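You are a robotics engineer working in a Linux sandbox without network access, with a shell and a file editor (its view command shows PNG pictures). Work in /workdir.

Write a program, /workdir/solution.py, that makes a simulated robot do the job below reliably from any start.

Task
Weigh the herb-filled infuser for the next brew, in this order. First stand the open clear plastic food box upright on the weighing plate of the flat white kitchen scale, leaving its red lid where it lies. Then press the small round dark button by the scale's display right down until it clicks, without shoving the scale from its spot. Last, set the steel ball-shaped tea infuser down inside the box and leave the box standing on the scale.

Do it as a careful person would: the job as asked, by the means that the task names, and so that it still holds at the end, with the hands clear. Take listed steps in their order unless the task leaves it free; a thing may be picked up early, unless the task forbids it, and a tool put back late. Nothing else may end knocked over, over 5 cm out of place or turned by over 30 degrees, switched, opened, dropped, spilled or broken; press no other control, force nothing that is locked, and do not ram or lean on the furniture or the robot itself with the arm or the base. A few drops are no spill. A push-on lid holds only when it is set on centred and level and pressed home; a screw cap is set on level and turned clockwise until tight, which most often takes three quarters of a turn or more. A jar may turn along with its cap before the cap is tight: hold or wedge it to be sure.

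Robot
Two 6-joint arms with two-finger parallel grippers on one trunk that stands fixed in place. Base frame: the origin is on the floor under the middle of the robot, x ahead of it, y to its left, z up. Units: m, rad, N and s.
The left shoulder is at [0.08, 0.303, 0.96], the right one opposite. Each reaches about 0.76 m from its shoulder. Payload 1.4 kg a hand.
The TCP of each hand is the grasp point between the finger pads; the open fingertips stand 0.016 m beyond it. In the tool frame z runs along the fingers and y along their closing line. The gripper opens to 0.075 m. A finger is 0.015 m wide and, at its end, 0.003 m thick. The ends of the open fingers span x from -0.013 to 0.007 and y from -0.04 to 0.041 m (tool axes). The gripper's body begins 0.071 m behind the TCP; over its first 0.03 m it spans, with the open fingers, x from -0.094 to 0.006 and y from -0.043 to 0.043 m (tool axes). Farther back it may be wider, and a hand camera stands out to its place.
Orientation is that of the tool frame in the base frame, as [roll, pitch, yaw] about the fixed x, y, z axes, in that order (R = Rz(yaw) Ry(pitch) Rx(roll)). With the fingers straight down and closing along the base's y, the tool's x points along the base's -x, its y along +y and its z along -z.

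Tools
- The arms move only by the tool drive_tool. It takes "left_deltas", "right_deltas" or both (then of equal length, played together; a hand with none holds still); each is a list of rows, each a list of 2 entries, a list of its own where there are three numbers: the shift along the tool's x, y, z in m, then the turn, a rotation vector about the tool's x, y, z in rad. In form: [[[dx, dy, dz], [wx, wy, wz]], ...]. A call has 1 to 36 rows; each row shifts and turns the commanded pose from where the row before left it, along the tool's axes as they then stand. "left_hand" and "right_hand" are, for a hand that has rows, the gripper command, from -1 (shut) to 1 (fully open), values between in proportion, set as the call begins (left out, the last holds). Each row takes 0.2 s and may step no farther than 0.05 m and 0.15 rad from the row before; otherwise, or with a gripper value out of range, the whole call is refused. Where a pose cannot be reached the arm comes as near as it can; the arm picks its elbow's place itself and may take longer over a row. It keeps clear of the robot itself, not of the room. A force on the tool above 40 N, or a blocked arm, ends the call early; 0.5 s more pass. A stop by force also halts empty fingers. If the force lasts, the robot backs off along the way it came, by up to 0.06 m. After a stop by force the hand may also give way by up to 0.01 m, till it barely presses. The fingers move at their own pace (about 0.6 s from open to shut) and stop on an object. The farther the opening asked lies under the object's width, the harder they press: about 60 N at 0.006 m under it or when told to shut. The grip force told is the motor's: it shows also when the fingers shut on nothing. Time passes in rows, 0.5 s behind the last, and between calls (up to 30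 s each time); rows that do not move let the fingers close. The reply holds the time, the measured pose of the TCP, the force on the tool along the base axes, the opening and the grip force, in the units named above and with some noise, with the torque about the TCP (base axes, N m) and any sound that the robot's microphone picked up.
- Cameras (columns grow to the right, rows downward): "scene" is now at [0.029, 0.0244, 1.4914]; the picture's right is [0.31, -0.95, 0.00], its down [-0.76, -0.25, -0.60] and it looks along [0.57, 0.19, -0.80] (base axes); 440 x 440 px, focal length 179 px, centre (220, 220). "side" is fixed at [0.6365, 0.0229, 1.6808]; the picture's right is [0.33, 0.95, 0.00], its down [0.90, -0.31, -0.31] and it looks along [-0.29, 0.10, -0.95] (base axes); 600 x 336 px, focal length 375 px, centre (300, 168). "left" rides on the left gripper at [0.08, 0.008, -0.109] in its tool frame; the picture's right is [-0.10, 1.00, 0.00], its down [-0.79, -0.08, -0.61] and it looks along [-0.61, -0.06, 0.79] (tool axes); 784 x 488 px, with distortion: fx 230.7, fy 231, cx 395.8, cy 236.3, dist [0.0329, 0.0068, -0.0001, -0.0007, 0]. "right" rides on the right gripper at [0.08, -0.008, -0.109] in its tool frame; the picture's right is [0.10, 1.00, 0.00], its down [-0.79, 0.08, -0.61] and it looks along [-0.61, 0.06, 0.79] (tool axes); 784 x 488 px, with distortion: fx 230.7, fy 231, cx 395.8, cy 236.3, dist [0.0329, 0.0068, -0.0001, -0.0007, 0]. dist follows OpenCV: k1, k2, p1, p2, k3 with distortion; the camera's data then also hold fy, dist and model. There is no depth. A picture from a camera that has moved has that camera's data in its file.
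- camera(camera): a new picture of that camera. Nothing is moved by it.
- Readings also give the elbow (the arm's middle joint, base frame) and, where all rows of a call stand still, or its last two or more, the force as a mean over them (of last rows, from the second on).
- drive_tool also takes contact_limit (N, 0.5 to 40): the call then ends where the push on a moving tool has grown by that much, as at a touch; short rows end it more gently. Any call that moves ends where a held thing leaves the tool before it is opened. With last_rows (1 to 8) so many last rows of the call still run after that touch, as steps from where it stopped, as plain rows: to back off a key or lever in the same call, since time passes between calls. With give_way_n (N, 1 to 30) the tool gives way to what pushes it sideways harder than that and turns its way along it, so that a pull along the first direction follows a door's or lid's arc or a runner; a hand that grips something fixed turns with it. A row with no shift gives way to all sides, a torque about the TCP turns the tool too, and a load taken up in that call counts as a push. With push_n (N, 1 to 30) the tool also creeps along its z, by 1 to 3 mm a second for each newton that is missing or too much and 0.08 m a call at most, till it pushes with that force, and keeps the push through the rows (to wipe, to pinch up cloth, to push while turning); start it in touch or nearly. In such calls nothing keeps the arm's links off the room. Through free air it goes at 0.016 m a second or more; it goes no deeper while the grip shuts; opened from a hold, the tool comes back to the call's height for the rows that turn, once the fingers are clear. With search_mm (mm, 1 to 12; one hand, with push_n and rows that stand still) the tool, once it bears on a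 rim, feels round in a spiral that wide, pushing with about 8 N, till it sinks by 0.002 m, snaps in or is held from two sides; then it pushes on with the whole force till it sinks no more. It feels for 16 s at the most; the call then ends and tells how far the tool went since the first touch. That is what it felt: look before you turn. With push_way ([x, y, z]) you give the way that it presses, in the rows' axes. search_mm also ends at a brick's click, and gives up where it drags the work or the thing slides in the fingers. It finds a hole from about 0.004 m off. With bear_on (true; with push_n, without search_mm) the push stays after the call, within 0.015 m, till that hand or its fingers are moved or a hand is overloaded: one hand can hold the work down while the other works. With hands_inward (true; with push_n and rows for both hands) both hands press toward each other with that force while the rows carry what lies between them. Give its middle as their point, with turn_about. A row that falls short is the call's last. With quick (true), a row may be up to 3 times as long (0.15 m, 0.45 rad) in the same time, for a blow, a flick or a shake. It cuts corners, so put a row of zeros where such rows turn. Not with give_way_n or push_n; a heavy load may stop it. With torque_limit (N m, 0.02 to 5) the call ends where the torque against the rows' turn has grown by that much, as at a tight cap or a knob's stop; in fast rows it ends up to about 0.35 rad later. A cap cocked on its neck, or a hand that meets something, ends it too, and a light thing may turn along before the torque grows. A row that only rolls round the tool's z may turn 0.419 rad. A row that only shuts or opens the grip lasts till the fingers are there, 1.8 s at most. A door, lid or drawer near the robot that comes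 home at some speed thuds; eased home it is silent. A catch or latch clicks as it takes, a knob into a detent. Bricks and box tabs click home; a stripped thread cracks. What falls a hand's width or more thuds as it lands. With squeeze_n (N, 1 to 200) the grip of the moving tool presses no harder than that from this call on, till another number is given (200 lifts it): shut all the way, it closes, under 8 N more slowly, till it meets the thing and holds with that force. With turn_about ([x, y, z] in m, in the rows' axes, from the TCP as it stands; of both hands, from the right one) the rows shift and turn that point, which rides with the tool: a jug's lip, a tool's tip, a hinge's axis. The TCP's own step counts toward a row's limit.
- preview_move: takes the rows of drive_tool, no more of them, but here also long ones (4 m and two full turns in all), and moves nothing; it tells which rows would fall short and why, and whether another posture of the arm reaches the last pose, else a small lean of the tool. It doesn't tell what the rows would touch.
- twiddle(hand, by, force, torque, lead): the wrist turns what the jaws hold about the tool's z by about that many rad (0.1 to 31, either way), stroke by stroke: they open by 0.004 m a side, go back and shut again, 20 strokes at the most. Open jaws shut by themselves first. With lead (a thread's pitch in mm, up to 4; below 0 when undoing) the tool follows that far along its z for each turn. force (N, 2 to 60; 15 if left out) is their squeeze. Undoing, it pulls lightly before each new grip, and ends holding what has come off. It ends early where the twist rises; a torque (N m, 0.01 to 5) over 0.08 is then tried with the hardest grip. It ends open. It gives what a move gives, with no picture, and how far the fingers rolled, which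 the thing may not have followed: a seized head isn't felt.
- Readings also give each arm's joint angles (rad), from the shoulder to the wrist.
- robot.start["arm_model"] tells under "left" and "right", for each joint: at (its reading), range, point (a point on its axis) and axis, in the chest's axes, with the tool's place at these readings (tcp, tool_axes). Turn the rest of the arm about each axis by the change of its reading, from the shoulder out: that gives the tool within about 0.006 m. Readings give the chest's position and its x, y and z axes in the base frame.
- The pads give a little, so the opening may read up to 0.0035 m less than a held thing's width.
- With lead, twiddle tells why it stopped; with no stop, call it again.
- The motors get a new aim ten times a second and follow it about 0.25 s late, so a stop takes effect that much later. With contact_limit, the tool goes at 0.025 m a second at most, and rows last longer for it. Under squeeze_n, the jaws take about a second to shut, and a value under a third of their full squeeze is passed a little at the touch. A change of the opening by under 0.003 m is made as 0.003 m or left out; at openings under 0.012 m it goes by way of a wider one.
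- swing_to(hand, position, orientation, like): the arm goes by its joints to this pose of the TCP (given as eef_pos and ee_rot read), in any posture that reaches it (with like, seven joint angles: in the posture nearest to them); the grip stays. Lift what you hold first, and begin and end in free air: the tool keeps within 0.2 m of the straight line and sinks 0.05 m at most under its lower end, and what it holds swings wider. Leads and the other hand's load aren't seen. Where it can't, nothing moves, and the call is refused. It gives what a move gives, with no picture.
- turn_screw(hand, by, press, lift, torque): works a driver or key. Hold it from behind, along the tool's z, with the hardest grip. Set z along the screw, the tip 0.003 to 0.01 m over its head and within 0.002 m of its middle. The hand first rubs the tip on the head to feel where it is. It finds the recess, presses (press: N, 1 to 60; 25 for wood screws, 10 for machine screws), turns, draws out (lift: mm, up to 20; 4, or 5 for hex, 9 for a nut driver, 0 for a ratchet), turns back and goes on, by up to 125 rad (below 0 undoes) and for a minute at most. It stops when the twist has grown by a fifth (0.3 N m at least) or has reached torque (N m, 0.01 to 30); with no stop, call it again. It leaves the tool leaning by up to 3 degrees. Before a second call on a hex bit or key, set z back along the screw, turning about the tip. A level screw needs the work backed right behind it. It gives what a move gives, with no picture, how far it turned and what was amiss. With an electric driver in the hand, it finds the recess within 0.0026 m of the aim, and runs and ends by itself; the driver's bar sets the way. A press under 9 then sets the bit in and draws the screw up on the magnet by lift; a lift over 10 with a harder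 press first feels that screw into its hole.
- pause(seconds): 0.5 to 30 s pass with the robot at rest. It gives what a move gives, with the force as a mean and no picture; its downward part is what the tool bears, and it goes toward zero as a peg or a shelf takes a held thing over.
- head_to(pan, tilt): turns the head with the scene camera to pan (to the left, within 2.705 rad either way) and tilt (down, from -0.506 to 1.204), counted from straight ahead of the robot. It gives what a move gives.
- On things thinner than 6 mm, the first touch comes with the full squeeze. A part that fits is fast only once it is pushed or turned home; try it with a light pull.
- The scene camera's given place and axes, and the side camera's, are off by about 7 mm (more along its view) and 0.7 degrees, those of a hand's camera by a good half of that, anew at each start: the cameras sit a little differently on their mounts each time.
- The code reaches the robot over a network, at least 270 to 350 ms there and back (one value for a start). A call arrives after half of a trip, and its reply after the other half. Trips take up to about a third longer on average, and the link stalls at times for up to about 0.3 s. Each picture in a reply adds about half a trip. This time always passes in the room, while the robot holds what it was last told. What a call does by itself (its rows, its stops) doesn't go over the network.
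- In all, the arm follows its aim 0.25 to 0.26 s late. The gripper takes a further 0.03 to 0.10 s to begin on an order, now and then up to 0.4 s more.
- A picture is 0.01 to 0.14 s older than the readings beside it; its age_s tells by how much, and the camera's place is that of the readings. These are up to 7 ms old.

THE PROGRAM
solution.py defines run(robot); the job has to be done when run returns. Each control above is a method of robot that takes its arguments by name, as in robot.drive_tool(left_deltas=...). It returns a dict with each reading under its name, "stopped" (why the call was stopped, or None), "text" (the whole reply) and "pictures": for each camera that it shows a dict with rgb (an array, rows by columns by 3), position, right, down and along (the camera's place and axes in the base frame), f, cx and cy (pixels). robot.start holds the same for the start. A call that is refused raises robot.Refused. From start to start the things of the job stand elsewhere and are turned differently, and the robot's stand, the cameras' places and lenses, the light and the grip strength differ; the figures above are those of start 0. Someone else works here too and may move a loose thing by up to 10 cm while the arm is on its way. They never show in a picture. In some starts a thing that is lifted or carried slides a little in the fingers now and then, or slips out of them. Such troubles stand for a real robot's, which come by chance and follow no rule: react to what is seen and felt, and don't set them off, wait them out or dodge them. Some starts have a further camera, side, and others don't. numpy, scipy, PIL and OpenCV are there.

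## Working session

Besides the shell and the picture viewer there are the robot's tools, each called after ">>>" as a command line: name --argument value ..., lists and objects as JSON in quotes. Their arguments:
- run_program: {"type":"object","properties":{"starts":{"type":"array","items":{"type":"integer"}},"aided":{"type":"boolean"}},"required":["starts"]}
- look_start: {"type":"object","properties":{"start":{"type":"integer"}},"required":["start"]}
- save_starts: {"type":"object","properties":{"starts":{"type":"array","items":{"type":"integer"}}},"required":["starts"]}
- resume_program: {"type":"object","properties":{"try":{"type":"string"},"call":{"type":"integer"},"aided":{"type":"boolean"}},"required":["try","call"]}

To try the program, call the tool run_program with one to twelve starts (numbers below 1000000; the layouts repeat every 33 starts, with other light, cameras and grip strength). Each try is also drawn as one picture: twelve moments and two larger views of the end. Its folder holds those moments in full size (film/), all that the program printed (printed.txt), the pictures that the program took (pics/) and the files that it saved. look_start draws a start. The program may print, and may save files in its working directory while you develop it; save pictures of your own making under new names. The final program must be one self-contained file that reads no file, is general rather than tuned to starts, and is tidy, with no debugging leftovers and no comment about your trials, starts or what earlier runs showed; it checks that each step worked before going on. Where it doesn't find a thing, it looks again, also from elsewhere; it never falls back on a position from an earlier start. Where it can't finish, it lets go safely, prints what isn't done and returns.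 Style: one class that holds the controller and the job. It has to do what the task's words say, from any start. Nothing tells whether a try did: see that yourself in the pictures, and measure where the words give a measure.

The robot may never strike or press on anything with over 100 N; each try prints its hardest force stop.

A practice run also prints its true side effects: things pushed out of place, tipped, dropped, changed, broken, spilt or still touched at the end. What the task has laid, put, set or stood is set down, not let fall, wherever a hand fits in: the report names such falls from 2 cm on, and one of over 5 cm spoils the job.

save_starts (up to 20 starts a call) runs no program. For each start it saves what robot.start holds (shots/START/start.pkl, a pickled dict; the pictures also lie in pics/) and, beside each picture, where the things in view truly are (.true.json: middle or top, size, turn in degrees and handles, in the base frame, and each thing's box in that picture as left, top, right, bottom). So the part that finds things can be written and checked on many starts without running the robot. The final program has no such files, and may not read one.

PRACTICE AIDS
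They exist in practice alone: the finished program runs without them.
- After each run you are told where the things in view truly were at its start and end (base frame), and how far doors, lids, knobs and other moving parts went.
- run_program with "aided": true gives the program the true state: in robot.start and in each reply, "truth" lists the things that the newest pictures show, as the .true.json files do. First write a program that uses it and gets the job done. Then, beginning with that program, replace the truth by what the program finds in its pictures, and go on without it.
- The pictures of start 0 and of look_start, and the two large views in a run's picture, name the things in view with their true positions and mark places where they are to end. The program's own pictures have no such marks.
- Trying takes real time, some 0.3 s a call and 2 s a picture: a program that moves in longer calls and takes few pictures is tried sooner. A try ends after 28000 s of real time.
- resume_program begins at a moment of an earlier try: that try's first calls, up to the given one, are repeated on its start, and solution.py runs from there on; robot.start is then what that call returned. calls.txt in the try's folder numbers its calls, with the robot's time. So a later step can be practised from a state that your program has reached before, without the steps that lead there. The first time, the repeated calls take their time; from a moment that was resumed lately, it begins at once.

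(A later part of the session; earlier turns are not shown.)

```bash
cd /workdir; cat src/p2_vis.py src/p3_find.py
```

```text
# ---------------------------------------------------------------- pictures

def view_of(picture):
    """A picture with its camera.  The cloth's colours all lack one channel, so the
    weakest channel (pale) shows white, steel and clear plastic against it."""
    rgb = picture['rgb'].astype(np.float32)
    axes = np.array([picture['right'], picture['down'], picture['along']], float).T
    return SimpleNamespace(
        rgb=rgb, pale=rgb.min(2), free=np.ones(rgb.shape[:2], np.float32),
        position=np.array(picture['position'], float), axes=spin(spin_of(axes)),
        focal=np.array([picture['f'], picture.get('fy', picture['f'])], float),
        centre=np.array([picture['cx'], picture['cy']], float),
        lens=np.array(picture.get('dist', np.zeros(5)), float))


def project(view, points):
    """Pixels of points in the base frame."""
    local = (points - view.position) @ view.axes
    depth = np.maximum(local[..., 2], 1e-3)
    x, y = local[..., 0] / depth, local[..., 1] / depth
    k1, k2, p1, p2, k3 = view.lens
    r2 = np.minimum(x * x + y * y, 9.0)
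    gain = 1 + r2 * (k1 + r2 * (k2 + r2 * k3))
    return np.stack([x * gain + 2 * p1 * x * y + p2 * (r2 + 2 * x * x),
                     y * gain + 2 * p2 * x * y + p1 * (r2 + 2 * y * y)], -1) * view.focal + view.centre


def sample(image, pixels):
    pixels = np.clip(pixels, -1e4, 1e4).astype(np.float32)
    return cv2.remap(image, pixels[..., 0], pixels[..., 1], cv2.INTER_LINEAR)


def hide(view, points, border):
    """Marks what a convex body covers, and a border of pixels round it, as not seen."""
    hull = cv2.convexHull(np.clip(project(view, points), -4000, 4000).round().astype(np.int32))
    cv2.fillConvexPoly(view.free, hull, 0.0)
    cv2.polylines(view.free, [hull], True, 0.0, 2 * border + 1)


def covered(view, outline, spot, height, border=0.0):
    """The mask of the pixels that show a level outline, grown by a border."""
    points = stand(loop(np.add(outline, border)), spot, height)
    polygon = np.clip(project(view, points), -4000, 4000).round().astype(np.int32)
    return cv2.fillPoly(np.zeros(view.free.shape, np.uint8), [polygon], 1) > 0


def map_points(cell, height, area=MAP):
    """The middles of a grid's cells on a level plane: far side up, left side left."""
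    x = area[0] - cell * (np.arange(round((area[0] - area[1]) / cell)) + 0.5)
    y = area[2] - cell * (np.arange(round((area[2] - area[3]) / cell)) + 0.5)
    return np.stack(np.meshgrid(x, y, [height], indexing='ij'), -1)[:, :, 0]


def from_above(view, image, cell, height, area=MAP):
    """An image as it would look from straight above, if all lay at that height."""
    fine = sample(image, project(view, map_points(cell / 2, height, area)))
    return cv2.resize(fine, None, fx=0.5, fy=0.5, interpolation=cv2.INTER_AREA)


def pixel_size(view, points):
    """The length on a level plane that one pixel covers at these points."""
    ray = points - view.position
    return (ray ** 2).sum(-1) / np.maximum(-ray[..., 2], 1e-3) / view.focal[0]


def cloth_pattern(view, cell):
    """The cloth's colour pattern from above, and the mask of where it is seen."""
    red, green, blue = np.moveaxis(view.rgb, 2, 0)
    hues = np.dstack([red - green, (red + green) / 2 - blue])
    vivid = cv2.GaussianBlur(np.linalg.norm(hues, axis=2) / (view.rgb.mean(2) + 20), (0, 0), 1.5) > 0.17
    top = from_above(view, np.dstack([hues, vivid * view.free]), cell, COUNTER)
    sharp = pixel_size(view, map_points(cell, COUNTER)) < max(0.009, 2 * cell)
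    mask = ((top[..., 2] > 0.99) & sharp).astype(np.float32)

    def smooth(sigma):
        return (cv2.GaussianBlur(top[..., :2] * mask[..., None], (0, 0), sigma)
                / (cv2.GaussianBlur(mask, (0, 0), sigma)[..., None] + 1e-4))

    return (smooth(0.9) - smooth(8)) * mask[..., None], mask


def match_patches(seen, known, cell, half, search):
    """Rows of (x, y) where a patch of cloth is seen and (x, y) where the map has it."""
    filled = [cv2.blur(mask, (2 * half + 1,) * 2) for _, mask in (seen, known)]
    edge, step = half + search, round(0.03 / cell)
    pairs = []
    for i in range(edge, filled[0].shape[0] - edge, step):
        for j in range(edge, filled[0].shape[1] - edge, step):
            if filled[0][i, j] < 0.65 or filled[1][i, j] < 0.5:
                continue
            score = cv2.matchTemplate(known[0][i - edge:i + edge + 1, j - edge:j + edge + 1],
                                      seen[0][i - half:i + half + 1, j - half:j + half + 1], cv2.TM_CCORR_NORMED)
            p, q = np.unravel_index(score.argmax(), score.shape)
            if score[p, q] < 0.5 or not (0 < p < 2 * search and 0 < q < 2 * search):
                continue
            w = score[p - 1:p + 2, q - 1:q + 2]
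            mixed = (w[2, 2] + w[0, 0] - w[0, 2] - w[2, 0]) / 4
            curve = np.array([[w[2, 1] + w[0, 1] - 2 * w[1, 1], mixed], [mixed, w[1, 2] + w[1, 0] - 2 * w[1, 1]]])
            if np.linalg.det(curve) > 1e-9:
                peak = -np.linalg.solve(curve, [(w[2, 1] - w[0, 1]) / 2, (w[1, 2] - w[1, 0]) / 2])
                if np.abs(peak).max() < 1:
                    pairs.append([i, j, i + p - search + peak[0], j + q - search + peak[1]])
    return np.array([MAP[0], MAP[2]] * 2) - cell * (np.reshape(pairs, (-1, 4)) + 0.5)


def locate_camera(view, cloth, spread):
    """Moves a view's camera to where the cloth in its picture fits the map, given the
    doubt of its place and turn.  Returns the number of patches that agree."""
    position, axes, spread = view.position, view.axes, np.repeat(spread, 3)
    change, agree = np.zeros(6), 0
    for cell, half, search, tolerance in MATCH_STAGES:
        pairs = match_patches(cloth_pattern(view, cell), cloth[cell], cell, half, search)
        if len(pairs) < 8:
            continue
        seen = np.c_[pairs[:, :2], np.full(len(pairs), COUNTER)]
        weight = 1 / np.hypot(1, pixel_size(view, seen) / 0.004)[:, None]
        rays = (seen - view.position) @ view.axes

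        def misses(change):
            origin, way = position + change[:3], rays @ (spin(change[3:]) @ axes).T
            hit = origin + way * (COUNTER - origin[2]) / np.minimum(way[:, 2:], -1e-3)
            return (hit[:, :2] - pairs[:, 2:]) * weight

        for width in (3 * tolerance, tolerance):
            change = least_squares(lambda c: np.append(damped(misses(c) / width), c / spread),
                                   change, x_scale=spread, max_nfev=40).x
        view.position, view.axes = position + change[:3], spin(change[3:]) @ axes
        agree = int((np.linalg.norm(misses(change), axis=1) < 0.002).sum())
    return agree


def outline_samples(view, points):
    """Even samples round the silhouette of a convex body: the weights that mix each
    from the body's points, its pixel, and the outward normal there."""
    local = (points - view.position) @ view.axes
    if local[:, 2].min() < 0.005:
        return np.zeros((0, len(points))), np.zeros((0, 2)), np.zeros((0, 2))
    flat = local[:, :2] / local[:, 2:] * view.focal
    hull = cv2.convexHull(flat.astype(np.float32), clockwise=False, returnPoints=False).ravel()
    hull = np.append(hull, hull[0])
    along = np.append(0, np.cumsum(np.linalg.norm(np.diff(flat[hull], axis=0), axis=1)))
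    count = int(np.clip(along[-1] / 2, 24, 240))
    index = np.interp((np.arange(count) + 0.5) * along[-1] / count, along, np.arange(len(hull)))
    part = (index % 1)[:, None]
    unit = np.eye(len(points))
    mix = unit[hull[index.astype(int)]] * (1 - part) + unit[hull[index.astype(int) + 1]] * part
    pixels = project(view, mix @ points)
    tangent = np.roll(pixels, -1, 0) - np.roll(pixels, 1, 0)
    normals = tangent[:, ::-1] * [1, -1] / (np.linalg.norm(tangent, axis=1, keepdims=True) + 1e-9)
    return mix, pixels, normals


def find_edges(view, image, pixels, normals, reach, ceiling):
    """Along each normal, the offset and height of the best outward step down in the image,
    and whether that place is in sight, against a background darker than the ceiling."""
    offsets = np.arange(-np.ceil(reach) - 3, np.ceil(reach) + 3.1, 0.5)
    line = pixels[:, None] + offsets[:, None] * normals[:, None]
    level = cv2.GaussianBlur(sample(image, line), (7, 1), 1.2)
    free = sample(view.free, line) > 0.99
    middle = free.shape[1] // 2
    seen = free[:, middle - 4:middle + 5].all(1) & (level[:, middle + 4:].min(1) < ceiling)
    step = (level[:, :-6] - level[:, 6:]) * (free[:, :-6] & free[:, 6:])
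    offsets = offsets[3:-3]
    peak = (step[:, 1:-1] >= step[:, :-2]) & (step[:, 1:-1] >= step[:, 2:])
    merit = peak * np.sqrt(np.maximum(step[:, 1:-1], 0)) * np.exp(-0.5 * (offsets[1:-1] / reach) ** 2)
    best, rows = merit.argmax(1) + 1, np.arange(len(pixels))
    a, b, c = step[rows, best - 1], step[rows, best], step[rows, best + 1]
    fraction = np.clip((c - a) / np.maximum(2 * b - a - c, 1e-6) / 2, -0.5, 0.5)
    return offsets[best] + 0.5 * fraction, b * (merit.max(1) > 0), seen


def fit_outline(view, image, bodies, pose, spread, reach, least_step, ceiling=np.inf, wanted=None):
    """Fits the pose of convex bodies that are brighter than what lies round them.  The spread
    gives the doubt of their place and turn (0: known), the reach that of their edges in pixels.
    The result tells what share of the outline is in sight (seen) and what share of that lies
    on an edge (match).  With wanted, only the outline near the points that it marks is used."""
    basis = np.diag(spread)[:, np.array(spread) > 0]
    value = np.zeros(basis.shape[1])
    points = np.vstack(bodies)
    fit = SimpleNamespace(pose=pose, seen=0.0, match=0.0)

    def moved(value):
        change = basis @ value
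        return pose[0] + change[:3], spin(change[3:]) @ pose[1]

    for reach in np.append(np.geomspace(max(reach, 2.5), 2.0, 4 if reach > 6 else 2), 2.0):
        samples = [outline_samples(view, placed(part, *fit.pose)) for part in bodies]
        if wanted is not None:
            samples = [[part[mix @ wanted > 0.3] for part in (mix, *rest)] for mix, *rest in samples]
        pixels, normals = (np.vstack([part[k] for part in samples]) for k in (1, 2))
        if len(pixels) == 0:
            return SimpleNamespace(pose=pose, seen=0.0, match=0.0)
        offset, step, seen = find_edges(view, image, pixels, normals, reach, ceiling)
        good = seen & (step > least_step)
        if good.sum() < 6:
            return SimpleNamespace(pose=pose, seen=seen.mean(), match=0.0)
        on_outline = (block_diag(*(part[0] for part in samples)) @ points)[good]
        goal, normals = (pixels + offset[:, None] * normals)[good], normals[good]
        tolerance = np.maximum(0.7, 0.0006 * view.focal[0] / np.linalg.norm(
            placed(on_outline, *fit.pose) - view.position, axis=1))

        def misses(value):
            return ((project(view, placed(on_outline, *moved(value))) - goal) * normals).sum(1)

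        value = least_squares(lambda v: np.append(damped(misses(v) / np.maximum(tolerance, reach / 3)), v),
                              value, max_nfev=25).x
        match = (np.abs(misses(value)) < 2.1 * tolerance).sum() / seen.sum()
        fit = SimpleNamespace(pose=moved(value), seen=seen.mean(), match=match)
    return fit


# ---------------------------------------------------------------- finding the things

def body(*rings):
    return np.vstack([ring(outline, height) for outline, height in rings])


def disc(radius):
    return radius, radius, radius


BOX_BODY = body((BOX_RIM, BOX_HEIGHT - 0.0005), (BOX_RIM, BOX_HEIGHT - 0.0035), (BOX_FOOT, 0.004))
SCALE_BODY = body((SCALE_OUTLINE, 0.0175), (SCALE_OUTLINE, 0.015))
BUTTON_BODY = body((disc(BUTTON_RADIUS), 0.0025), (disc(BUTTON_RADIUS), 0.0))
# The ball's lower half mirrors the cloth; what shows is its bright cap.
BALL_CAP = body((disc(0.019), 0.026), (disc(0.014), 0.035), (disc(0.014), 0.021))


def on_scale(scale, place):
    """The spot of a place that is given in the scale's own frame."""
    return np.append(stand(np.append(place, 0), scale, 0)[:2], scale[2])


def brightness(view):
    """How pale the cloth is in a picture, and how pale white is."""
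    pixels = project(view, map_points(0.01, COUNTER, (0.95, 0.38, 0.5, -0.5)))
    colours = sample(view.rgb, pixels)[sample(view.free, pixels) > 0.99]
    if len(colours) < 100:
        colours = view.rgb.reshape(-1, 3)
    cloth = np.percentile(colours.min(1), 35)
    return cloth, max(np.percentile(colours.min(1), 98), WHITE_TO_CLOTH * np.median(colours.max(1)), cloth + 60)


def against_background(view, scale):
    """The view with an image (contrast) in which clear plastic and steel stand out bright: by
    being paler than the cloth, or darker than the white scale.  It runs from 0 to about 1.
    The scale's edge and its display and button count as not seen."""
    cloth, white = brightness(view)
    contrast, free = (view.pale - cloth) / (white - cloth), view.free.copy()
    if scale is not None:
        border = 0.003 + 1.0 * np.linalg.norm(upright(scale, SCALE_TOP)[0] - view.position) / view.focal[0]
        top = covered(view, SCALE_OUTLINE, scale, SCALE_TOP, -border)
        free[covered(view, SCALE_OUTLINE, scale, SCALE_TOP, border) & ~top] = 0
        free[covered(view, PANEL_OUTLINE, on_scale(scale, PANEL), SCALE_TOP, border - 0.003)] = 0
        if (free[top] > 0).any():
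            contrast[top] = 2 * (1 - view.pale[top] / np.percentile(view.pale[top & (free > 0)], 85))
    return SimpleNamespace(**{**vars(view), 'contrast': contrast.astype(np.float32), 'free': free})


def likely_spots(view, image, outline, height, allowed, count, least=0.2):
    """The spots where an outline, level at that height, best holds the image's bright
    part and has a dark band round it; allowed tells where on the counter to search."""
    cell = 0.006
    points = map_points(cell, height)
    top = from_above(view, np.dstack([image * view.free, view.free]), cell, height)
    half = int((np.hypot(*outline[:2]) + 0.02) / cell)
    x, y = -cell * np.mgrid[-half:half + 1, -half:half + 1]
    headings = [0.0] if outline[0] == outline[1] else np.arange(18) * np.pi / 18
    scores = []
    for heading in headings:
        out = beyond(outline, x * np.cos(heading) + y * np.sin(heading), y * np.cos(heading) - x * np.sin(heading))
        means = []
        for part in (out < -0.003, (out > 0.005) & (out < 0.02)):
            total = cv2.filter2D(top, -1, (part / part.sum()).astype(np.float32), borderType=cv2.BORDER_CONSTANT)
            means.append((total[..., 0] / np.maximum(total[..., 1], 0.05), total[..., 1]))
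        (inside, seen), (round_it, _) = means
        scores.append((inside - round_it) * np.minimum(1, seen / 0.7) * allowed(points))
    scores = np.array(scores)
    spots = []
    for _ in range(count):
        k, i, j = np.unravel_index(scores.argmax(), scores.shape)
        if scores[k, i, j] < least:
            break
        spots.append(np.array([*points[i, j, :2], headings[k]]))
        scores[:, max(i - 4, 0):i + 5, max(j - 4, 0):j + 5] = 0
    return spots


def fit_thing(view, image, points, pose, doubt, least_step, ceiling=np.inf, loose=0.0):
    """Fits the pose of a body that lies within doubt of the given one.  Loose, from 0 to 1,
    tells how far its height and lean are in doubt too."""
    reach = doubt * view.focal[0] / np.linalg.norm(placed(points, *pose).mean(0) - view.position)
    spread = [2 * doubt, 2 * doubt, 0.01 * loose, 0.1 * loose, 0.1 * loose, 0.3]
    return fit_outline(view, image, [points], pose, spread, reach, least_step, ceiling)


def within_reach(points):
    x, y = points[..., 0], np.abs(points[..., 1])
    return (np.hypot(x - BASE[0], y - BASE[1]) < 0.76) & (y < 0.55)


def best_fit(fits, least_match, least_seen=0.35):
    fits = [fit for fit in fits if fit.match >= least_match and fit.seen >= least_seen]
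    return max(fits, key=lambda fit: fit.match * fit.seen ** 0.3).pose if fits else None


def find_scale(view, near=None):
    """The scale's spot, heading away from the display; None if it isn't in the picture."""
    if near is None:
        cloth, white = brightness(view)
        image = np.clip(((view.pale - cloth) / (white - cloth) - 0.5) / 0.2, 0, 1).astype(np.float32)
        spots = likely_spots(view, image, SCALE_OUTLINE, SCALE_TOP, within_reach, 2)
    else:
        spots = [near]
    pose = best_fit([fit_thing(view, view.pale, SCALE_BODY, upright(spot, COUNTER), 0.012, 25) for spot in spots], 0.6, 0.3)
    if pose is None or near is not None:
        return pose and spot_of(pose)
    ends = [spot_of(pose), spot_of(pose) + [0, 0, np.pi]]
    panels = [view.pale[covered(view, PANEL_OUTLINE, on_scale(end, PANEL), SCALE_TOP, -0.004) & (view.free > 0)]
              for end in ends]
    if min(map(len, panels)) < 10:
        return None
    return ends[np.argmin([np.percentile(panel, 10) for panel in panels])]


def find_button(view, scale):
    """The middle of the button's top, or None."""
    fit = fit_thing(view, -view.pale, BUTTON_BODY, upright(on_scale(scale, BUTTON), SCALE_TOP), 0.005, 25)
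    pose = best_fit([fit], 0.75, 0.4)
    return pose and np.append(pose[0][:2], BUTTON_TOP)


def resting(spot, scale):
    """The pose in which the box rests at a spot: on the cloth, on the scale or across its edge."""
    foot = loop(BOX_FOOT)
    over_scale = beyond(SCALE_OUTLINE, *relative_to(scale, 0, stand(foot, spot, 0)).T[:2]) < -0.005
    ground = np.where(over_scale, SCALE_TOP, COUNTER)
    along, across, height = linprog([0, 0, 1], -(foot + UP), -ground, bounds=(None, None)).x
    position, axes = upright(spot, height)
    return position, axes @ spin([across, -along, 0])


def lean_of(pose):
    return np.arccos(np.clip(pose[1][2, 2], -1, 1))


def fit_box(view, pose, doubt, loose):
    return fit_thing(view, view.contrast, BOX_BODY, pose, doubt, 0.05, 0.62, loose)


def find_box(view, scale, near=None, loose=0.0):
    """The box's pose, or None."""
    view = against_background(view, scale)
    if near is not None:
        return best_fit([fit_box(view, near, 0.012, max(loose, lean_of(near) > 0.03))], 0.65, 0.25)
    film = np.clip((view.contrast - 0.08) / 0.2, 0, 1)
    fits = []
    for spot in likely_spots(view, film, BOX_RIM, COUNTER + 0.8 * BOX_HEIGHT, within_reach, 4):
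        fit = fit_box(view, resting(spot, scale), 0.014, 0.0)
        fits.append(fit_box(view, resting(spot_of(fit.pose), scale), 0.007, 0.0))
    return best_fit(fits, 0.65)
```

```bash
cd /workdir; cat src/p4_plan.py src/p5_ctl.py
```

```text
# ---------------------------------------------------------------- planning

def choices(**ranges):
    """Every combination of the given values, as flat arrays by name."""
    grids = np.meshgrid(*ranges.values(), indexing='ij')
    return SimpleNamespace(**{name: grid.ravel() for name, grid in zip(ranges, grids)})


def degrees(first, last, step):
    return np.radians(np.arange(first, last + step / 2, step))


def lack(value, wanted):
    """By how many mm a margin falls short of the wanted one."""
    return 1000 * np.maximum(wanted - value, 0)


def placed(points, position, axes):
    """Tool points at many poses."""
    return points @ np.swapaxes(axes, -1, -2) + position[..., None, :]


def relative_to(spot, height, points):
    return (points - [spot[0], spot[1], height]) @ turn('z', spot[2])


def gap_to_things(points, things):
    """The least distance of each set of points from things given as (outline, spot, top)."""
    gap = np.full(points.shape[:-2], 1.0)
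    for outline, spot, top in things:
        x, y, z = np.moveaxis(relative_to(spot, top, points), -1, 0)
        gap = np.minimum(gap, np.maximum(beyond(outline, x, y), z).min(-1))
    return gap


def reach_along(hand, position, axes, rise):
    """The reach margin at a pose and straight above it."""
    return np.minimum(reach_margin(hand, position, axes), reach_margin(hand, position + rise * UP, axes))


def ball_entries(options):
    """Ways to hold the ball over the box's floor, in the box's frame: TCP, axes, cost."""
    axes = pointing(options.heading, options.tilt, options.roll)
    middle = np.stack([options.x, options.y, BOX_FLOOR + BALL_HEIGHT / 2 + options.drop], -1)
    position = middle - axes @ BALL_IN_HAND
    points = placed(hand_points(BALL_RELEASE_OPENING), position, axes)
    fingers = points[:, :FINGER_POINTS]
    astride = np.maximum(-beyond(BOX_MOUTH, fingers[..., 0], fingers[..., 1]), fingers[..., 2] - BOX_HEIGHT)
    gap = np.min([gap_to_box(points).min(1), points[..., 2].min(1) - BOX_FLOOR, astride.min(1) + 0.004,
                  -beyond(BOX_FOOT, options.x, options.y) - BALL_RADIUS + 0.001], 0)
    cost = (100 * options.drop + 0.5 * lack(-options.drop, -0.014) + 0.15 * lack(gap, 0.007) + lack(gap, 0.004)
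            + 0.1 * options.tilt + 0.2 * np.abs(options.roll) + 5 * np.abs(options.x))
    return position, axes, cost


def ball_entry_table():
    """The better part of a coarse grid of ball entries."""
    options = choices(heading=degrees(0, 345, 15), tilt=degrees(15, 60, 5), roll=degrees(-45, 45, 15),
                      x=[-0.02, 0.0, 0.02], y=[-0.005, 0.0, 0.005], drop=[0.0, 0.005, 0.01, 0.014, 0.017])
    names = vars(options)
    costs = [ball_entries(SimpleNamespace(**{name: names[name][part] for name in names}))[2]
             for part in np.array_split(np.arange(len(options.x)), 40)]
    keep = np.concatenate(costs) < 4.5
    options = SimpleNamespace(**{name: names[name][keep] for name in names})
    return options, ball_entries(options)


def ball_entry_costs(entries, box, offset):
    position, axes, cost = entries
    margin = reach_along('right', stand(position, box, SCALE_TOP) - offset, turn('z', box[2]) @ axes, 0.06)
    return cost + 0.05 * lack(margin, 0.025) + 0.4 * lack(margin, 0.010)


def plan_ball_entry(table, box, offset):
    """The TCP's pose at which the ball is let go in a box that stands on the scale."""
    options, entries = table
    costs = ball_entry_costs(entries, box, offset)
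    for scale in (1.0, 0.5, 0.25):
        best = {name: values[costs.argmin()] for name, values in vars(options).items()}
        steps = dict(heading=0.13, tilt=0.045, roll=0.13, x=0.01, y=0.003, drop=0.0025)
        options = choices(**{name: best[name] + scale * step * np.array([-1, 0, 1]) for name, step in steps.items()})
        options.drop = np.maximum(options.drop, 0)
        entries = ball_entries(options)
        costs = ball_entry_costs(entries, box, offset)
    k = costs.argmin()
    return SimpleNamespace(position=stand(entries[0][k], box, SCALE_TOP), axes=turn('z', box[2]) @ entries[1][k],
                           tilt=options.tilt[k], roll=options.roll[k], drop=options.drop[k], cost=costs[k])


def plan_reach(hand, target, point, opening, things, offset, tilt, roll=0.0):
    """The best pose that brings a point of the tool to a target from above, clear of the
    things, with about that tilt."""
    outward = np.arctan2(target[1] - BASE[1] * SIDE[hand], target[0] - BASE[0])
    options = choices(aside=degrees(-100, 100, 5), tilt=degrees(0, 55, 2.5))
    axes = pointing(outward + options.aside, options.tilt, roll)
    position = target - axes @ point
    points = placed(hand_points(opening), position, axes)
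    gap = np.minimum(gap_to_things(points, things), points[:, FINGER_POINTS:, 2].min(1) - COUNTER - 0.005)
    margin = reach_along(hand, position - offset, axes, 0.08)
    cost = (3 * np.abs(options.tilt - tilt) + 0.5 * np.abs(options.aside)
            + 0.1 * lack(gap, 0.018) + lack(gap, 0.006) + 0.05 * lack(margin, 0.03) + 0.5 * lack(margin, 0.012))
    k = cost.argmin()
    return SimpleNamespace(position=position[k], axes=axes[k], cost=cost[k])


def box_grips():
    """Pinches of the box's wall, in the box's frame: TCP, axes, cost."""
    options = choices(wall=np.arange(4), facing=[1, -1], along=[-0.03, -0.02, -0.01, 0.0, 0.01], tilt=degrees(0, 55, 5))
    normal = options.wall * np.pi / 2
    short = options.wall % 2 == 0
    out = np.where(short, BOX_MOUTH[0], BOX_MOUTH[1]) + 0.001
    position = np.stack([out, options.facing * options.along, np.full_like(out, BOX_HEIGHT - BOX_GRIP_DEPTH)], -1)
    position = (turn('z', normal) @ position[..., None])[..., 0]
    axes = turn('z', normal) @ turn('y', BOX_DRAFT) @ pointing(options.facing * np.pi / 2, options.tilt)
    gap = gap_to_box(placed(hand_points(BOX_OPENING), position, axes)).min(1)
    pinched = relative_to((0, 0, 0), 0, placed(hand_points(0.0)[:FINGER_POINTS], position, axes))
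    sideways = np.abs(np.where(short[:, None], pinched[..., 1], pinched[..., 0]))
    straight = np.where(short, BOX_RIM[1], BOX_RIM[0]) - BOX_RIM[2]
    curved = np.where(pinched[..., 2] < BOX_HEIGHT, sideways, 0).max(1) - straight
    cost = (1.0 * short + 30 * np.abs(options.along) + 0.6 * np.abs(options.tilt - 0.25)
            + 0.3 * lack(gap, 0.006) + 0.3 * lack(-curved, -0.003))
    return position, axes, cost


def carry_spots(start, end, grip_axes, count=9):
    """Spots from start to end, turning the way that keeps the left wrist unwound."""
    def wound(spot):
        ahead = -(turn('z', spot[2]) @ grip_axes)[..., :2, 0]
        outward = np.arctan2(spot[1] - BASE[1], spot[0] - BASE[0])
        return outward + wrap(np.arctan2(ahead[..., 1], ahead[..., 0]) - outward)

    end = np.array([end[0], end[1], start[2] + wound(end) - wound(start)])
    return np.linspace(start, end, count)


def held_at(spot, height, grip):
    """The TCP's pose when the held box stands at this spot and height."""
    return stand(grip[0], spot, height), turn('z', spot[2]) @ grip[1]


def plan_box_move(box, goals, goal_height, things, offset, grips):
    """The best grip and goal, from goals given as (spot, cost), for the left hand."""
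    position, axes = held_at(box, COUNTER, grips)
    points = placed(hand_points(BOX_OPENING), position, axes)
    gap = np.minimum(gap_to_things(points, things), points[..., 2].min(1) - COUNTER - 0.005)
    margin = reach_along('left', position - offset, axes, 0.07)
    first = (grips[2] + 0.1 * lack(gap, 0.012) + lack(gap, 0.004)
             + 0.04 * lack(margin, 0.03) + 0.5 * lack(margin, 0.012))
    plans = []
    for spot, cost in goals:
        position, axes = held_at(spot, goal_height, grips)
        margin = reach_along('left', position - offset, axes, 0.05)
        total = first + cost + 0.04 * lack(margin, 0.025) + 0.5 * lack(margin, 0.010)
        plans += [(total[k], k, spot) for k in np.argsort(total)[:3]]
    for cost, k, spot in sorted(plans, key=lambda plan: plan[0])[:40]:
        grip = grips[0][k], grips[1][k]
        way = [held_at(step, COUNTER + CARRY_HEIGHT, grip) for step in carry_spots(box, spot, grip[1])]
        if min(reach_margin('left', position - offset, axes) for position, axes in way) > 0.004:
            return SimpleNamespace(grip=grip, goal=spot, cost=cost)
    return None


def plate_goals(scale, table, offset):
    """Spots for the box on the weighing plate, with a cost that favours the plate's middle
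    and an easy way in for the ball."""
    middle = stand(np.append(PLATE, 0), scale, 0)[:2]
    button = stand(np.append(BUTTON, 0), scale, 0)
    goals = []
    for back in (0.0, 0.01, 0.02, 0.028):
        for way in degrees(-40, 40, 20) if back else [0.0]:
            for heading in degrees(0, 170, 10):
                spot = np.array([middle[0] - back * np.cos(way), middle[1] - back * np.sin(way), heading])
                foot = relative_to(scale, 0, stand(ring(BOX_FOOT, 0), spot, 0))[:, :2] - PLATE
                overhang = (np.abs(foot) - PLATE_HALF).max()
                room = beyond(BOX_RIM, *relative_to(spot, 0, button)[:2])
                cost = (ball_entry_costs(table[1], spot, offset).min() + 30 * back + 1500 * back ** 2
                        + 0.15 * lack(-overhang, -0.002) + 0.04 * lack(room, 0.05) + 0.3 * lack(room, 0.03))
                goals += [(spot, cost), (spot + [0, 0, np.pi], cost)]
    return goals


# ---------------------------------------------------------------- the robot at work

class Weighing:
    """Drives the two arms through the job."""

    def __init__(self, robot):
        self.robot = robot
        self.readings = dict(robot.start)
        # Per hand: how its true pose differs from the one read, and where its camera sees its fingertips.
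        self.shift = {hand: np.zeros(3) for hand in SIDE}
        self.twist = {hand: np.eye(3) for hand in SIDE}
        self.tips = {hand: np.zeros(3) for hand in SIDE}
        self.cloth = None
        self.scale = self.box = self.ball = self.lid = None

    # ------------------------------------------------------------ moving

    def call(self, control, **arguments):
        reply = getattr(self.robot, control)(**arguments)
        self.readings.update(reply)
        return reply

    def read_pose(self, hand):
        angles = self.readings[f'{hand}_ee_rot']
        return np.array(self.readings[f'{hand}_eef_pos']), Rotation.from_euler('xyz', angles).as_matrix()

    def pose(self, hand):
        position, axes = self.read_pose(hand)
        return position + self.shift[hand], axes @ self.twist[hand]

    def opening(self, hand):
        return self.readings[f'{hand}_gripper_width']

    def drive(self, hand, poses, step=0.03, opening=None, **options):
        """Moves the hand straight from pose to pose, by at most step a row."""
        if opening is not None:
            options[f'{hand}_hand'] = float(2 * opening / FULL_OPENING - 1)
        twist = self.twist[hand]
        position, axes = self.pose(hand)
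        rows = []
        for goal, goal_axes in poses:
            way, rotation = goal - position, spin_of(axes.T @ goal_axes)
            count = int(max(np.linalg.norm(way) / step, np.linalg.norm(rotation) / min(4 * step, 0.14))) + 1
            for _ in range(count):
                rows.append([(twist @ axes.T @ way / count).tolist(), (twist @ rotation / count).tolist()])
                axes = axes @ spin(rotation / count)
            position = goal
        for first in range(0, len(rows), 36):
            reply = self.call('drive_tool', **{f'{hand}_deltas': rows[first:first + 36]}, **options)
            if reply['stopped']:
                break
        return reply

    def move(self, hand, position, axes, **options):
        return self.drive(hand, [(position, axes)], **options)

    def move_by(self, hand, way, **options):
        position, axes = self.pose(hand)
        return self.move(hand, position + way, axes, **options)

    def settle(self, hand, position, axes, tolerance=0.0015, **options):
        """Moves until the soft joints have really brought the hand there."""
        for _ in range(3):
            if np.linalg.norm(self.pose(hand)[0] - position) > tolerance:
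                self.move(hand, position, axes, **options)

    def travel(self, hand, position, axes, **options):
        """Goes a long way by the joints, no lower than its lower end."""
        shift, twist = self.shift[hand], self.twist[hand]
        start = self.read_pose(hand)
        ends = joints_for(hand, *start)[0], joints_for(hand, position - shift, axes @ twist.T)[0]
        count = int(np.abs(ends[1] - ends[0]).max() / 0.1) + 2
        lowest = min(start[0][2] + shift[2], position[2])
        poses = []
        for joints in np.linspace(*ends, count)[1:]:
            place, turned = pose_for(hand, joints)
            poses.append((np.maximum(place + shift, [-np.inf, -np.inf, lowest]), turned @ twist))
        return self.drive(hand, poses, step=0.045, **options)

    def grip(self, hand, opening, **options):
        self.move_by(hand, np.zeros(3), opening=opening, **options)

    def park(self, hand):
        position = np.array(PARK) * [1, SIDE[hand], 1]
        if np.linalg.norm(self.pose(hand)[0] - position) > 0.04:
            self.travel(hand, position, pointing(0.5 * SIDE[hand], 0.0), opening=FULL_OPENING)

    # ------------------------------------------------------------ looking

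    def picture(self, camera):
        return view_of(self.call('camera', camera=camera)['pictures'][camera])

    def in_tool_axes(self, hand, view):
        """The view of a hand's camera with that hand as its frame."""
        position, axes = self.read_pose(hand)
        return SimpleNamespace(**{**vars(view), 'position': (view.position - position) @ axes - self.tips[hand],
                                  'axes': axes.T @ view.axes})

    def find_fingertips(self, hand):
        mounted = self.in_tool_axes(hand, self.picture(hand))
        fingers = [finger_points(self.opening(hand), side, FINGER[:3]) for side in (1, -1)]
        shade = cv2.GaussianBlur(2.5 * mounted.rgb.max(2) - 1.5 * mounted.pale, (0, 0), 0.7)
        fit = fit_outline(mounted, -np.minimum(shade, 160), lambda way: [finger + way for finger in fingers],
                          np.zeros(3), np.full(3, 0.005), (12, 8, 4, 2, 2), 8, 1.0 * (fingers[0][:, 2] > FINGER[2, 0]))
        if fit.match > 0.7:
            self.tips[hand] = self.tips[hand] + fit.value

    def look(self, hand):
        """A picture from the hand, which also tells where the hand truly is."""
        view = self.picture(hand)
        mounted = self.in_tool_axes(hand, view)
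        for side in (1, -1):
            for k in range(len(FINGER) - 1):
                hide(mounted, finger_points(self.opening(hand), side, FINGER[k:k + 2]), 7)
        hide(mounted, block(PALM, 5), 12)
        hide(mounted, block(NECK, 3), 12)
        position, axes = self.pose(hand)
        view.position, view.axes = position + axes @ mounted.position, axes @ mounted.axes
        spread = (0.006, 0.025) if self.shift[hand].any() else (0.015, 0.08)
        view.agree = locate_camera(view, self.cloth, spread)
        if view.agree >= 25:
            axes = view.axes @ mounted.axes.T
            read_position, read_axes = self.read_pose(hand)
            self.shift[hand] = view.position - axes @ mounted.position - read_position
            self.twist[hand] = read_axes.T @ axes
        return view
```

```bash
cd /workdir; cat src/x_job0.py src/z_dev.py; cat dv.py t_box.py rp.py; sed -n '/def find_ball/,$p' src_v1/p3_find.py; ls runs v | head -80
```

```text
    def survey(self):
        for hand in SIDE:
            self.park(hand)
        self.call('head_to', pan=0.0, tilt=HEAD_TILT)
        view = self.picture('scene')
        self.cloth = {cell: cloth_pattern(view, cell) for cell in (0.006, 0.003)}
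        self.scale = find_scale(view)
        hide(view, stand(SCALE_BODY, self.scale, COUNTER), 2)
        self.box = find_box(view)
        hide(view, stand(BOX_BODY, self.box, COUNTER), 2)
        self.ball = find_ball(view)
        self.lid = find_lid(view)
        note('survey', self.scale, self.box, self.ball, self.lid)

    def things(self, box_height=None):
        things = [(SCALE_OUTLINE, self.scale, SCALE_TOP)]
        if self.lid is not None:
            things.append((disc(0.09), self.lid, COUNTER + LID_HEIGHT))
        if box_height:
            things.append((BOX_RIM, self.box, box_height + BOX_HEIGHT))
        return things

    def lk(self, hand, tag):
        view = self.look(hand)
        note(tag, 'agree', view.agree, 'shift', self.shift[hand] * 1000, 'twist', np.degrees(spin_of(self.twist[hand])), 'pose', self.pose(hand)[0])
        return view

    def work(self):
        self.survey()
        table, grips = ball_entry_table(), box_grips()
        h = 'left'
        self.find_fingertips(h); self.find_fingertips('right'); note('tips', self.tips)
        plan = plan_box_move(self.box, plate_goals(self.scale, table, self.shift['right']), SCALE_TOP, self.things(), self.shift[h], grips)
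        p, R = held_at(self.box, COUNTER, plan.grip)
        self.travel(h, p + 0.09 * UP, R, opening=BOX_OPENING)
        for up in (0.045, 0.045):
            view = self.lk(h, 'hover')
            b = find_box(view, self.box); note('box', b); self.box = self.box if b is None else b
            p, R = held_at(self.box, COUNTER, plan.grip)
            self.settle(h, p + up * UP, R)
        self.move(h, p, R, step=0.01, contact_limit=20)
        self.settle(h, p, R)
        view = self.lk(h, 'down')
        note('box', find_box(view, self.box))
        self.grip(h, 0.0, squeeze_n=BOX_SQUEEZE)
        view = self.lk(h, 'gripped')
        note('box', find_box(view, self.box))
        self.move_by(h, 0.04 * UP, step=0.01)
        view = self.lk(h, 'lifted')
        way = [held_at(s, COUNTER + CARRY_HEIGHT, plan.grip) for s in carry_spots(self.box, plan.goal, plan.grip[1])]
        self.drive(h, way[1:], step=0.025)
        view = self.lk(h, 'over')
        note('scale', find_scale(view, self.scale))
        p, R = held_at(plan.goal, SCALE_TOP, plan.grip)
        self.settle(h, p + 0.012 * UP, R)
        view = self.lk(h, 'low')
        for k in range(6):
            self.move_by(h, -0.003 * UP)
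        view = self.lk(h, 'set')
        self.grip(h, 0.03)
        view = self.lk(h, 'released')
        self.move_by(h, 0.05 * UP, step=0.015)
        view = self.lk(h, 'above')
        self.box = plan.goal
        self.move_by(h, 0.03 * UP)
        self.park(h)
        self.picture('scene')
        h = 'right'
        button = stand(np.append(BUTTON, 0), self.scale, BUTTON_TOP)
        plan = plan_reach(h, button, PRESS_POINT, 0.0, [(BOX_RIM, self.box, SCALE_TOP + BOX_HEIGHT)], self.shift[h], 0.15)
        R = plan.axes
        self.travel(h, plan.position + 0.10 * UP, R, opening=0.0)
        for up in (0.03, 0.012, 0.006):
            view = self.lk(h, 'hover')
            b = find_button(view, self.scale); note('button', b)
            if b is not None: button = b
            p = button - R @ PRESS_POINT
            self.settle(h, p + up * UP, R)
        for k in range(14):
            r = self.move_by(h, -0.002 * UP)
            if 'click' in r['text'] or r[h + '_ft_force'][2] > 25: break
        for k in range(3):
            self.picture(h)
            r = self.move_by(h, -0.004 * UP)
        view = self.lk(h, 'pressed')
        self.move_by(h, 0.10 * UP)
        target = np.array([*self.ball[:2], COUNTER + BALL_HEIGHT / 2])
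        plan = plan_reach(h, target, BALL_IN_HAND, FULL_OPENING, self.things(SCALE_TOP), self.shift[h], 0.3)
        R = plan.axes
        self.travel(h, plan.position + 0.10 * UP, R, opening=FULL_OPENING)
        for up in (0.045, 0.04):
            view = self.lk(h, 'hover')
            b = find_ball(view, self.ball); note('ball', b)
            if b is not None: self.ball = b
            p = np.array([*self.ball[:2], COUNTER + BALL_HEIGHT / 2]) - R @ BALL_IN_HAND
            self.settle(h, p + up * UP, R)
        self.move(h, p, R, step=0.01, contact_limit=20)
        self.settle(h, p, R)
        view = self.lk(h, 'down')
        self.grip(h, 0.0, squeeze_n=BALL_SQUEEZE)
        view = self.lk(h, 'gripped')
        self.move_by(h, 0.095 * UP, step=0.015)
        view = self.lk(h, 'lifted')
        entry = plan_ball_entry(table, self.box, self.shift[h]); note('entry', entry)
        p, R = entry.position, entry.axes
        self.travel(h, p + 0.075 * UP, R)
        view = self.lk(h, 'over')
        self.settle(h, p + 0.07 * UP, R)
        self.move(h, p + 0.02 * UP, R, step=0.01, contact_limit=20)
        self.settle(h, p + 0.015 * UP, R)
        view = self.lk(h, 'in')
        self.move(h, p, R, step=0.01, contact_limit=20)
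        self.settle(h, p, R)
        view = self.lk(h, 'set')
        self.grip(h, BALL_RELEASE_OPENING)
        view = self.lk(h, 'released')
        self.move_by(h, 0.075 * UP, step=0.015)
        view = self.lk(h, 'above')
        self.park(h)
        self.picture('scene')


def run(robot):
    Weighing(robot).work()


import pickle as _pickle, traceback as _tb, time as _time
np.set_printoptions(precision=4, suppress=True, linewidth=220)
_LOG = []; _REPLAY = False
def note(*a):
    print('   #', *a)
def _strip(o):
    o = dict(o)
    o['pictures'] = {c: {k: v for k, v in p.items() if k != 'rgb'} for c, p in o.get('pictures', {}).items()}
    return o
class _Proxy:
    def __init__(s, r): s._r = r; s.start = r.start; s.Refused = r.Refused; s.n = 0
    def __getattr__(s, name):
        f = getattr(s._r, name)
        def g(**k):
            s.n += 1
            try: o = f(**k)
            except s._r.Refused as e:
                print(s.n, 'REFUSED', name, e); _LOG.append((name, k, str(e))); raise
            _LOG.append((name, k, _strip(o)))
            line = '%d %s' % (s.n, name if name != 'camera' else 'camera ' + k['camera'])
            for h in ('left', 'right'):
                if h + '_deltas' in k:
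                    d = np.array(k[h + '_deltas'])
                    line = '%d %s t=%.1f rows=%d d=%.1f %s p=%s F=%s w=%.4f g=%.0f' % (s.n, h, o['clock'], len(d), 1000 * np.linalg.norm(d[:, 0], axis=1).sum(), {a: b for a, b in k.items() if 'deltas' not in a} or '', o[h + '_eef_pos'], o[h + '_ft_force'], o[h + '_gripper_width'], o[h + '_finger_force'])
            extra = [l for l in o['text'].split('\n') if not l.startswith(('clock', 'left', 'right', 'chest', 'head', 'truth', 'taken'))] if name != 'camera' else []
            print(line, *[l[:75] for l in extra])
            if name == 'camera' and o.get('truth'):
                print('   T', *['%s %s %s %s;' % (t['name'].split()[-1], t.get('centre'), t.get('yaw', t.get('now')), t.get('tilt', '')) for t in o['truth'] if t['name'].split()[-1] in ('box','button','infuser','scale')])
            return o
        return g
_run = run
def run(robot):
    t = _time.process_time()
    try: _run(_Proxy(robot))
    except Exception: print(_tb.format_exc())
    print('cpu', _time.process_time() - t)
    if not _REPLAY: _pickle.dump((_strip(robot.start), _LOG), open('log.pkl', 'wb'))
import pickle,glob,re,sys,os
exec(''.join(open(f).read() for f in sorted(glob.glob('/workdir/src/p[0-3]_*.py'))))
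np.set_printoptions(precision=1,suppress=True,linewidth=220,floatmode='fixed',sign=' ')
def mkview(d):
    rgb=cv2.imread(d['file'])[...,::-1].astype(np.float32)
    free=np.unpackbits(d['free'])[:rgb.shape[0]*rgb.shape[1]].reshape(rgb.shape[:2]).astype(np.float32)
    return SimpleNamespace(rgb=rgb,pale=rgb.min(2),free=free,position=d['position'],axes=d['axes'],focal=d['focal'],centre=d['centre'],lens=d['lens'])
def draw(im,view,pts,col=(255,255,0),k=1):
    mix,px,n=outline_samples(view,pts)
    for u in px: cv2.circle(im,tuple(np.round((u+.5)*k-.5).astype(int).tolist()),1,col,-1)
def mapfix(V):
    """truth -> map: similarity fitted at the scale"""
    v=mkview(V[0]); sc=find_scale(v); T=V[0]['T']['kitchen scale']
    dy=wrap(sc[2]-np.radians(T['yaw']+90)); c=np.array(T['centre'][:2])
    return sc,lambda t:np.r_[sc[:2]+np.array(t['centre'][:2])-c,np.radians(t['yaw'])]
from dv import *
rng=np.random.default_rng(0)
for f in sorted(glob.glob(sys.argv[1])):
    V=pickle.load(open(f,'rb')); sc,fix=mapfix(V); out=[]; ims=[]; rat=[]
    for i,d in enumerate(V):
        t=d['T'].get('food box')
        if t is None: continue
        v=mkview(d); a=against_background(v,sc)
        top=covered(v,SCALE_OUTLINE,sc,SCALE_TOP,-.01)&(v.free>0)
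        pixels = project(v, map_points(0.01, COUNTER, (0.95, 0.38, 0.5, -0.5))); col=sample(v.rgb,pixels)[sample(v.free,pixels)>.99]
        if top.sum()>500: rat.append(np.percentile(v.pale[top],85)/np.median(col.max(1)))
        s=fix(t); z=t['centre'][2]-.030
        p0=upright(s+rng.normal(size=3)*[.004,.004,.04],z)
        fit=fit_box(a,p0,.012,1.0*(t['tilt']>0))
        e=spot_of(fit.pose)-s
        out.append('%d%s s%.2f m%.2f (%.0f %.0f %.0f)'%(i,d['cam'][0],fit.seen,fit.match,e[0]*1000,e[1]*1000,np.degrees(e[2])) if fit.seen>.1 else '')
        if fit.seen>.25 and fit.match<.7 and d['cam']!='scene':
            im=cv2.cvtColor(np.clip(a.contrast*200+40,0,255).astype(np.uint8),cv2.COLOR_GRAY2BGR); im[a.free<.5,1:]=0
            draw(im,v,placed(BOX_BODY,*fit.pose),(0,255,255)); cv2.putText(im,f[6:-4]+' %d'%i,(5,30),0,1,(0,255,0),2); cv2.imwrite('v/bad_%s_%02d.png'%(f[2:-4],i),im)
    print(f,'white ratio',np.round(np.percentile(rat,[0,20,50,80,100]),2).tolist(),' | '.join(o for o in out if o))
import pickle,glob,os,re,numpy as np,cv2
def walk(run):
    """yields (n, camera, picture, readings, truth, tag) for each picture of a run"""
    st,L=pickle.load(open(f'/workdir/runs/{run}/log.pkl','rb'))
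    files=[f for f in sorted(glob.glob(f'/workdir/runs/{run}/pics/*.png')) if not os.path.basename(f).startswith('000')]
    rd=dict(st); i=0
    for n,(name,k,o) in enumerate(L):
        if isinstance(o,str): continue
        rd.update(o)
        for c,p in o['pictures'].items():
            assert files[i].endswith(c+'.png'),(files[i],c)
            p=dict(p); p['file']=files[i]; i+=1
            yield n+1,c,p,dict(rd),{t['name']:t for t in o.get('truth',[])}
def rgb(f): return cv2.imread(f)[...,::-1].copy()
def full(p): return {**p,'rgb':rgb(p['file'])}
def find_ball(view, near=None):
    """The spot of the infuser lying on the cloth, or None."""
    def fit(spot):
        return fit_thing(view, cv2.GaussianBlur(view.pale, (0, 0), 0.8), BALL_CAP, spot, COUNTER, 0.008, 10)

    def allowed(points):
        return within_reach(points) if near is None else np.linalg.norm(points[..., :2] - near[:2], axis=-1) < 0.02

    bright = np.clip((paleness(view) - 0.1) / 0.4, 0, 1)
    return best_fit(map(fit, likely_spots(view, bright, disc(0.016), COUNTER + 0.028, allowed, 1)), 0.4, 0.6)


def find_lid(view):
    """The red lid's spot, or None."""
    redness = view.rgb[..., 0] - view.rgb[..., 1]
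    red = np.clip((redness / np.percentile(redness, 99.8) - 0.6) / 0.25, 0, 1).astype(np.float32)
    spots = likely_spots(view, red, LID_OUTLINE, COUNTER + LID_HEIGHT, lambda points: np.abs(points[..., 1]) < 0.5, 1)
    return spots[0] if spots else None
runs:
002_start0
003_start17
004_start0
005_start0
006_start1
006_start11
006_start15
006_start3
006_start6
006_start9
007_start1
007_start6

v:
006_start1.pkl
006_start11.pkl
006_start15.pkl
006_start3.pkl
006_start6.pkl
006_start9.pkl
a.png
b.png
bad_006_start11_03.png
bad_006_start11_04.png
bad_006_start11_07.png
bad_006_start11_08.png
bad_006_start11_09.png
bad_006_start11_10.png
bad_006_start11_20.png
bad_006_start11_21.png
bad_006_start11_24.png
bad_006_start11_26.png
bad_006_start11_27.png
bad_006_start15_01.png
bad_006_start15_03.png
bad_006_start15_06.png
bad_006_start15_07.png
bad_006_start15_08.png
bad_006_start15_09.png
bad_006_start15_10.png
bad_006_start15_12.png
bad_006_start15_13.png
bad_006_start15_14.png
bad_006_start15_24.png
bad_006_start15_25.png
bad_006_start15_26.png
bad_006_start15_27.png
bad_006_start15_28.png
bad_006_start1_09.png
bad_006_start1_12.png
bad_006_start1_13.png
bad_006_start1_14.png
bad_006_start1_19.png
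bad_006_start1_24.png
bad_006_start1_25.png
bad_006_start1_26.png
bad_006_start1_27.png
bad_006_start1_28.png
bad_006_start3_04.png
bad_006_start3_06.png
bad_006_start3_07.png
bad_006_start3_09.png
bad_006_start3_10.png
bad_006_start3_24.png
bad_006_start3_25.png
bad_006_start3_27.png
bad_006_start3_28.png
bad_006_start6_01.png
bad_006_start6_02.png
bad_006_start6_03.png
bad_006_start6_04.png
bad_006_start6_05.png
bad_006_start6_06.png
bad_006_start6_07.png
bad_006_start6_09.png
bad_006_start6_10.png
bad_006_start6_12.png
bad_006_start6_14.png
bad_006_start6_15.png
```

```bash
cd /workdir; cat grid.py; ls runs/006_start3/pics | head -40; python3 grid.py v/a.png 3 0.8 runs/006_start3/pics/00[4-9]*.png runs/006_start3/pics/01[0-2]*.png
```

```text
import sys, cv2, numpy as np, os
def grid(ims,cols,out,sc=1,labels=None):
    L=[]
    for k,im in enumerate(ims):
        im=cv2.resize(im,None,fx=sc,fy=sc,interpolation=cv2.INTER_CUBIC if sc>1 else cv2.INTER_AREA).copy()
        if im.ndim==2: im=cv2.cvtColor(im,cv2.COLOR_GRAY2BGR)
        if labels: cv2.putText(im,str(labels[k]),(5,18),0,0.55,(0,0,0),3); cv2.putText(im,str(labels[k]),(5,18),0,0.55,(0,255,255),1)
        L.append(im)
    h=max(i.shape[0] for i in L); w=max(i.shape[1] for i in L)
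    rows=(len(L)+cols-1)//cols
    M=np.zeros((rows*h,cols*w,3),np.uint8)
    for k,i in enumerate(L): M[(k//cols)*h:(k//cols)*h+i.shape[0],(k%cols)*w:(k%cols)*w+i.shape[1]]=i
    cv2.imwrite(out,M)
if __name__=='__main__':
    out,cols,sc=sys.argv[1],int(sys.argv[2]),float(sys.argv[3])
    grid([cv2.imread(f) for f in sys.argv[4:]],cols,out,sc,[os.path.basename(f) for f in sys.argv[4:]])
000_left.json
000_left.png
000_right.json
000_right.png
000_scene.json
000_scene.png
000_side.json
000_side.png
005_scene.json
005_scene.png
006_left.json
006_left.png
007_right.json
007_right.png
010_left.json
010_left.png
014_left.json
014_left.png
023_left.json
023_left.png
025_left.json
025_left.png
028_left.json
028_left.png
031_left.json
031_left.png
033_left.json
033_left.png
041_left.json
041_left.png
044_left.json
044_left.png
046_left.json
046_left.png
050_scene.json
050_scene.png
052_right.json
052_right.png
057_right.json
057_right.png
```

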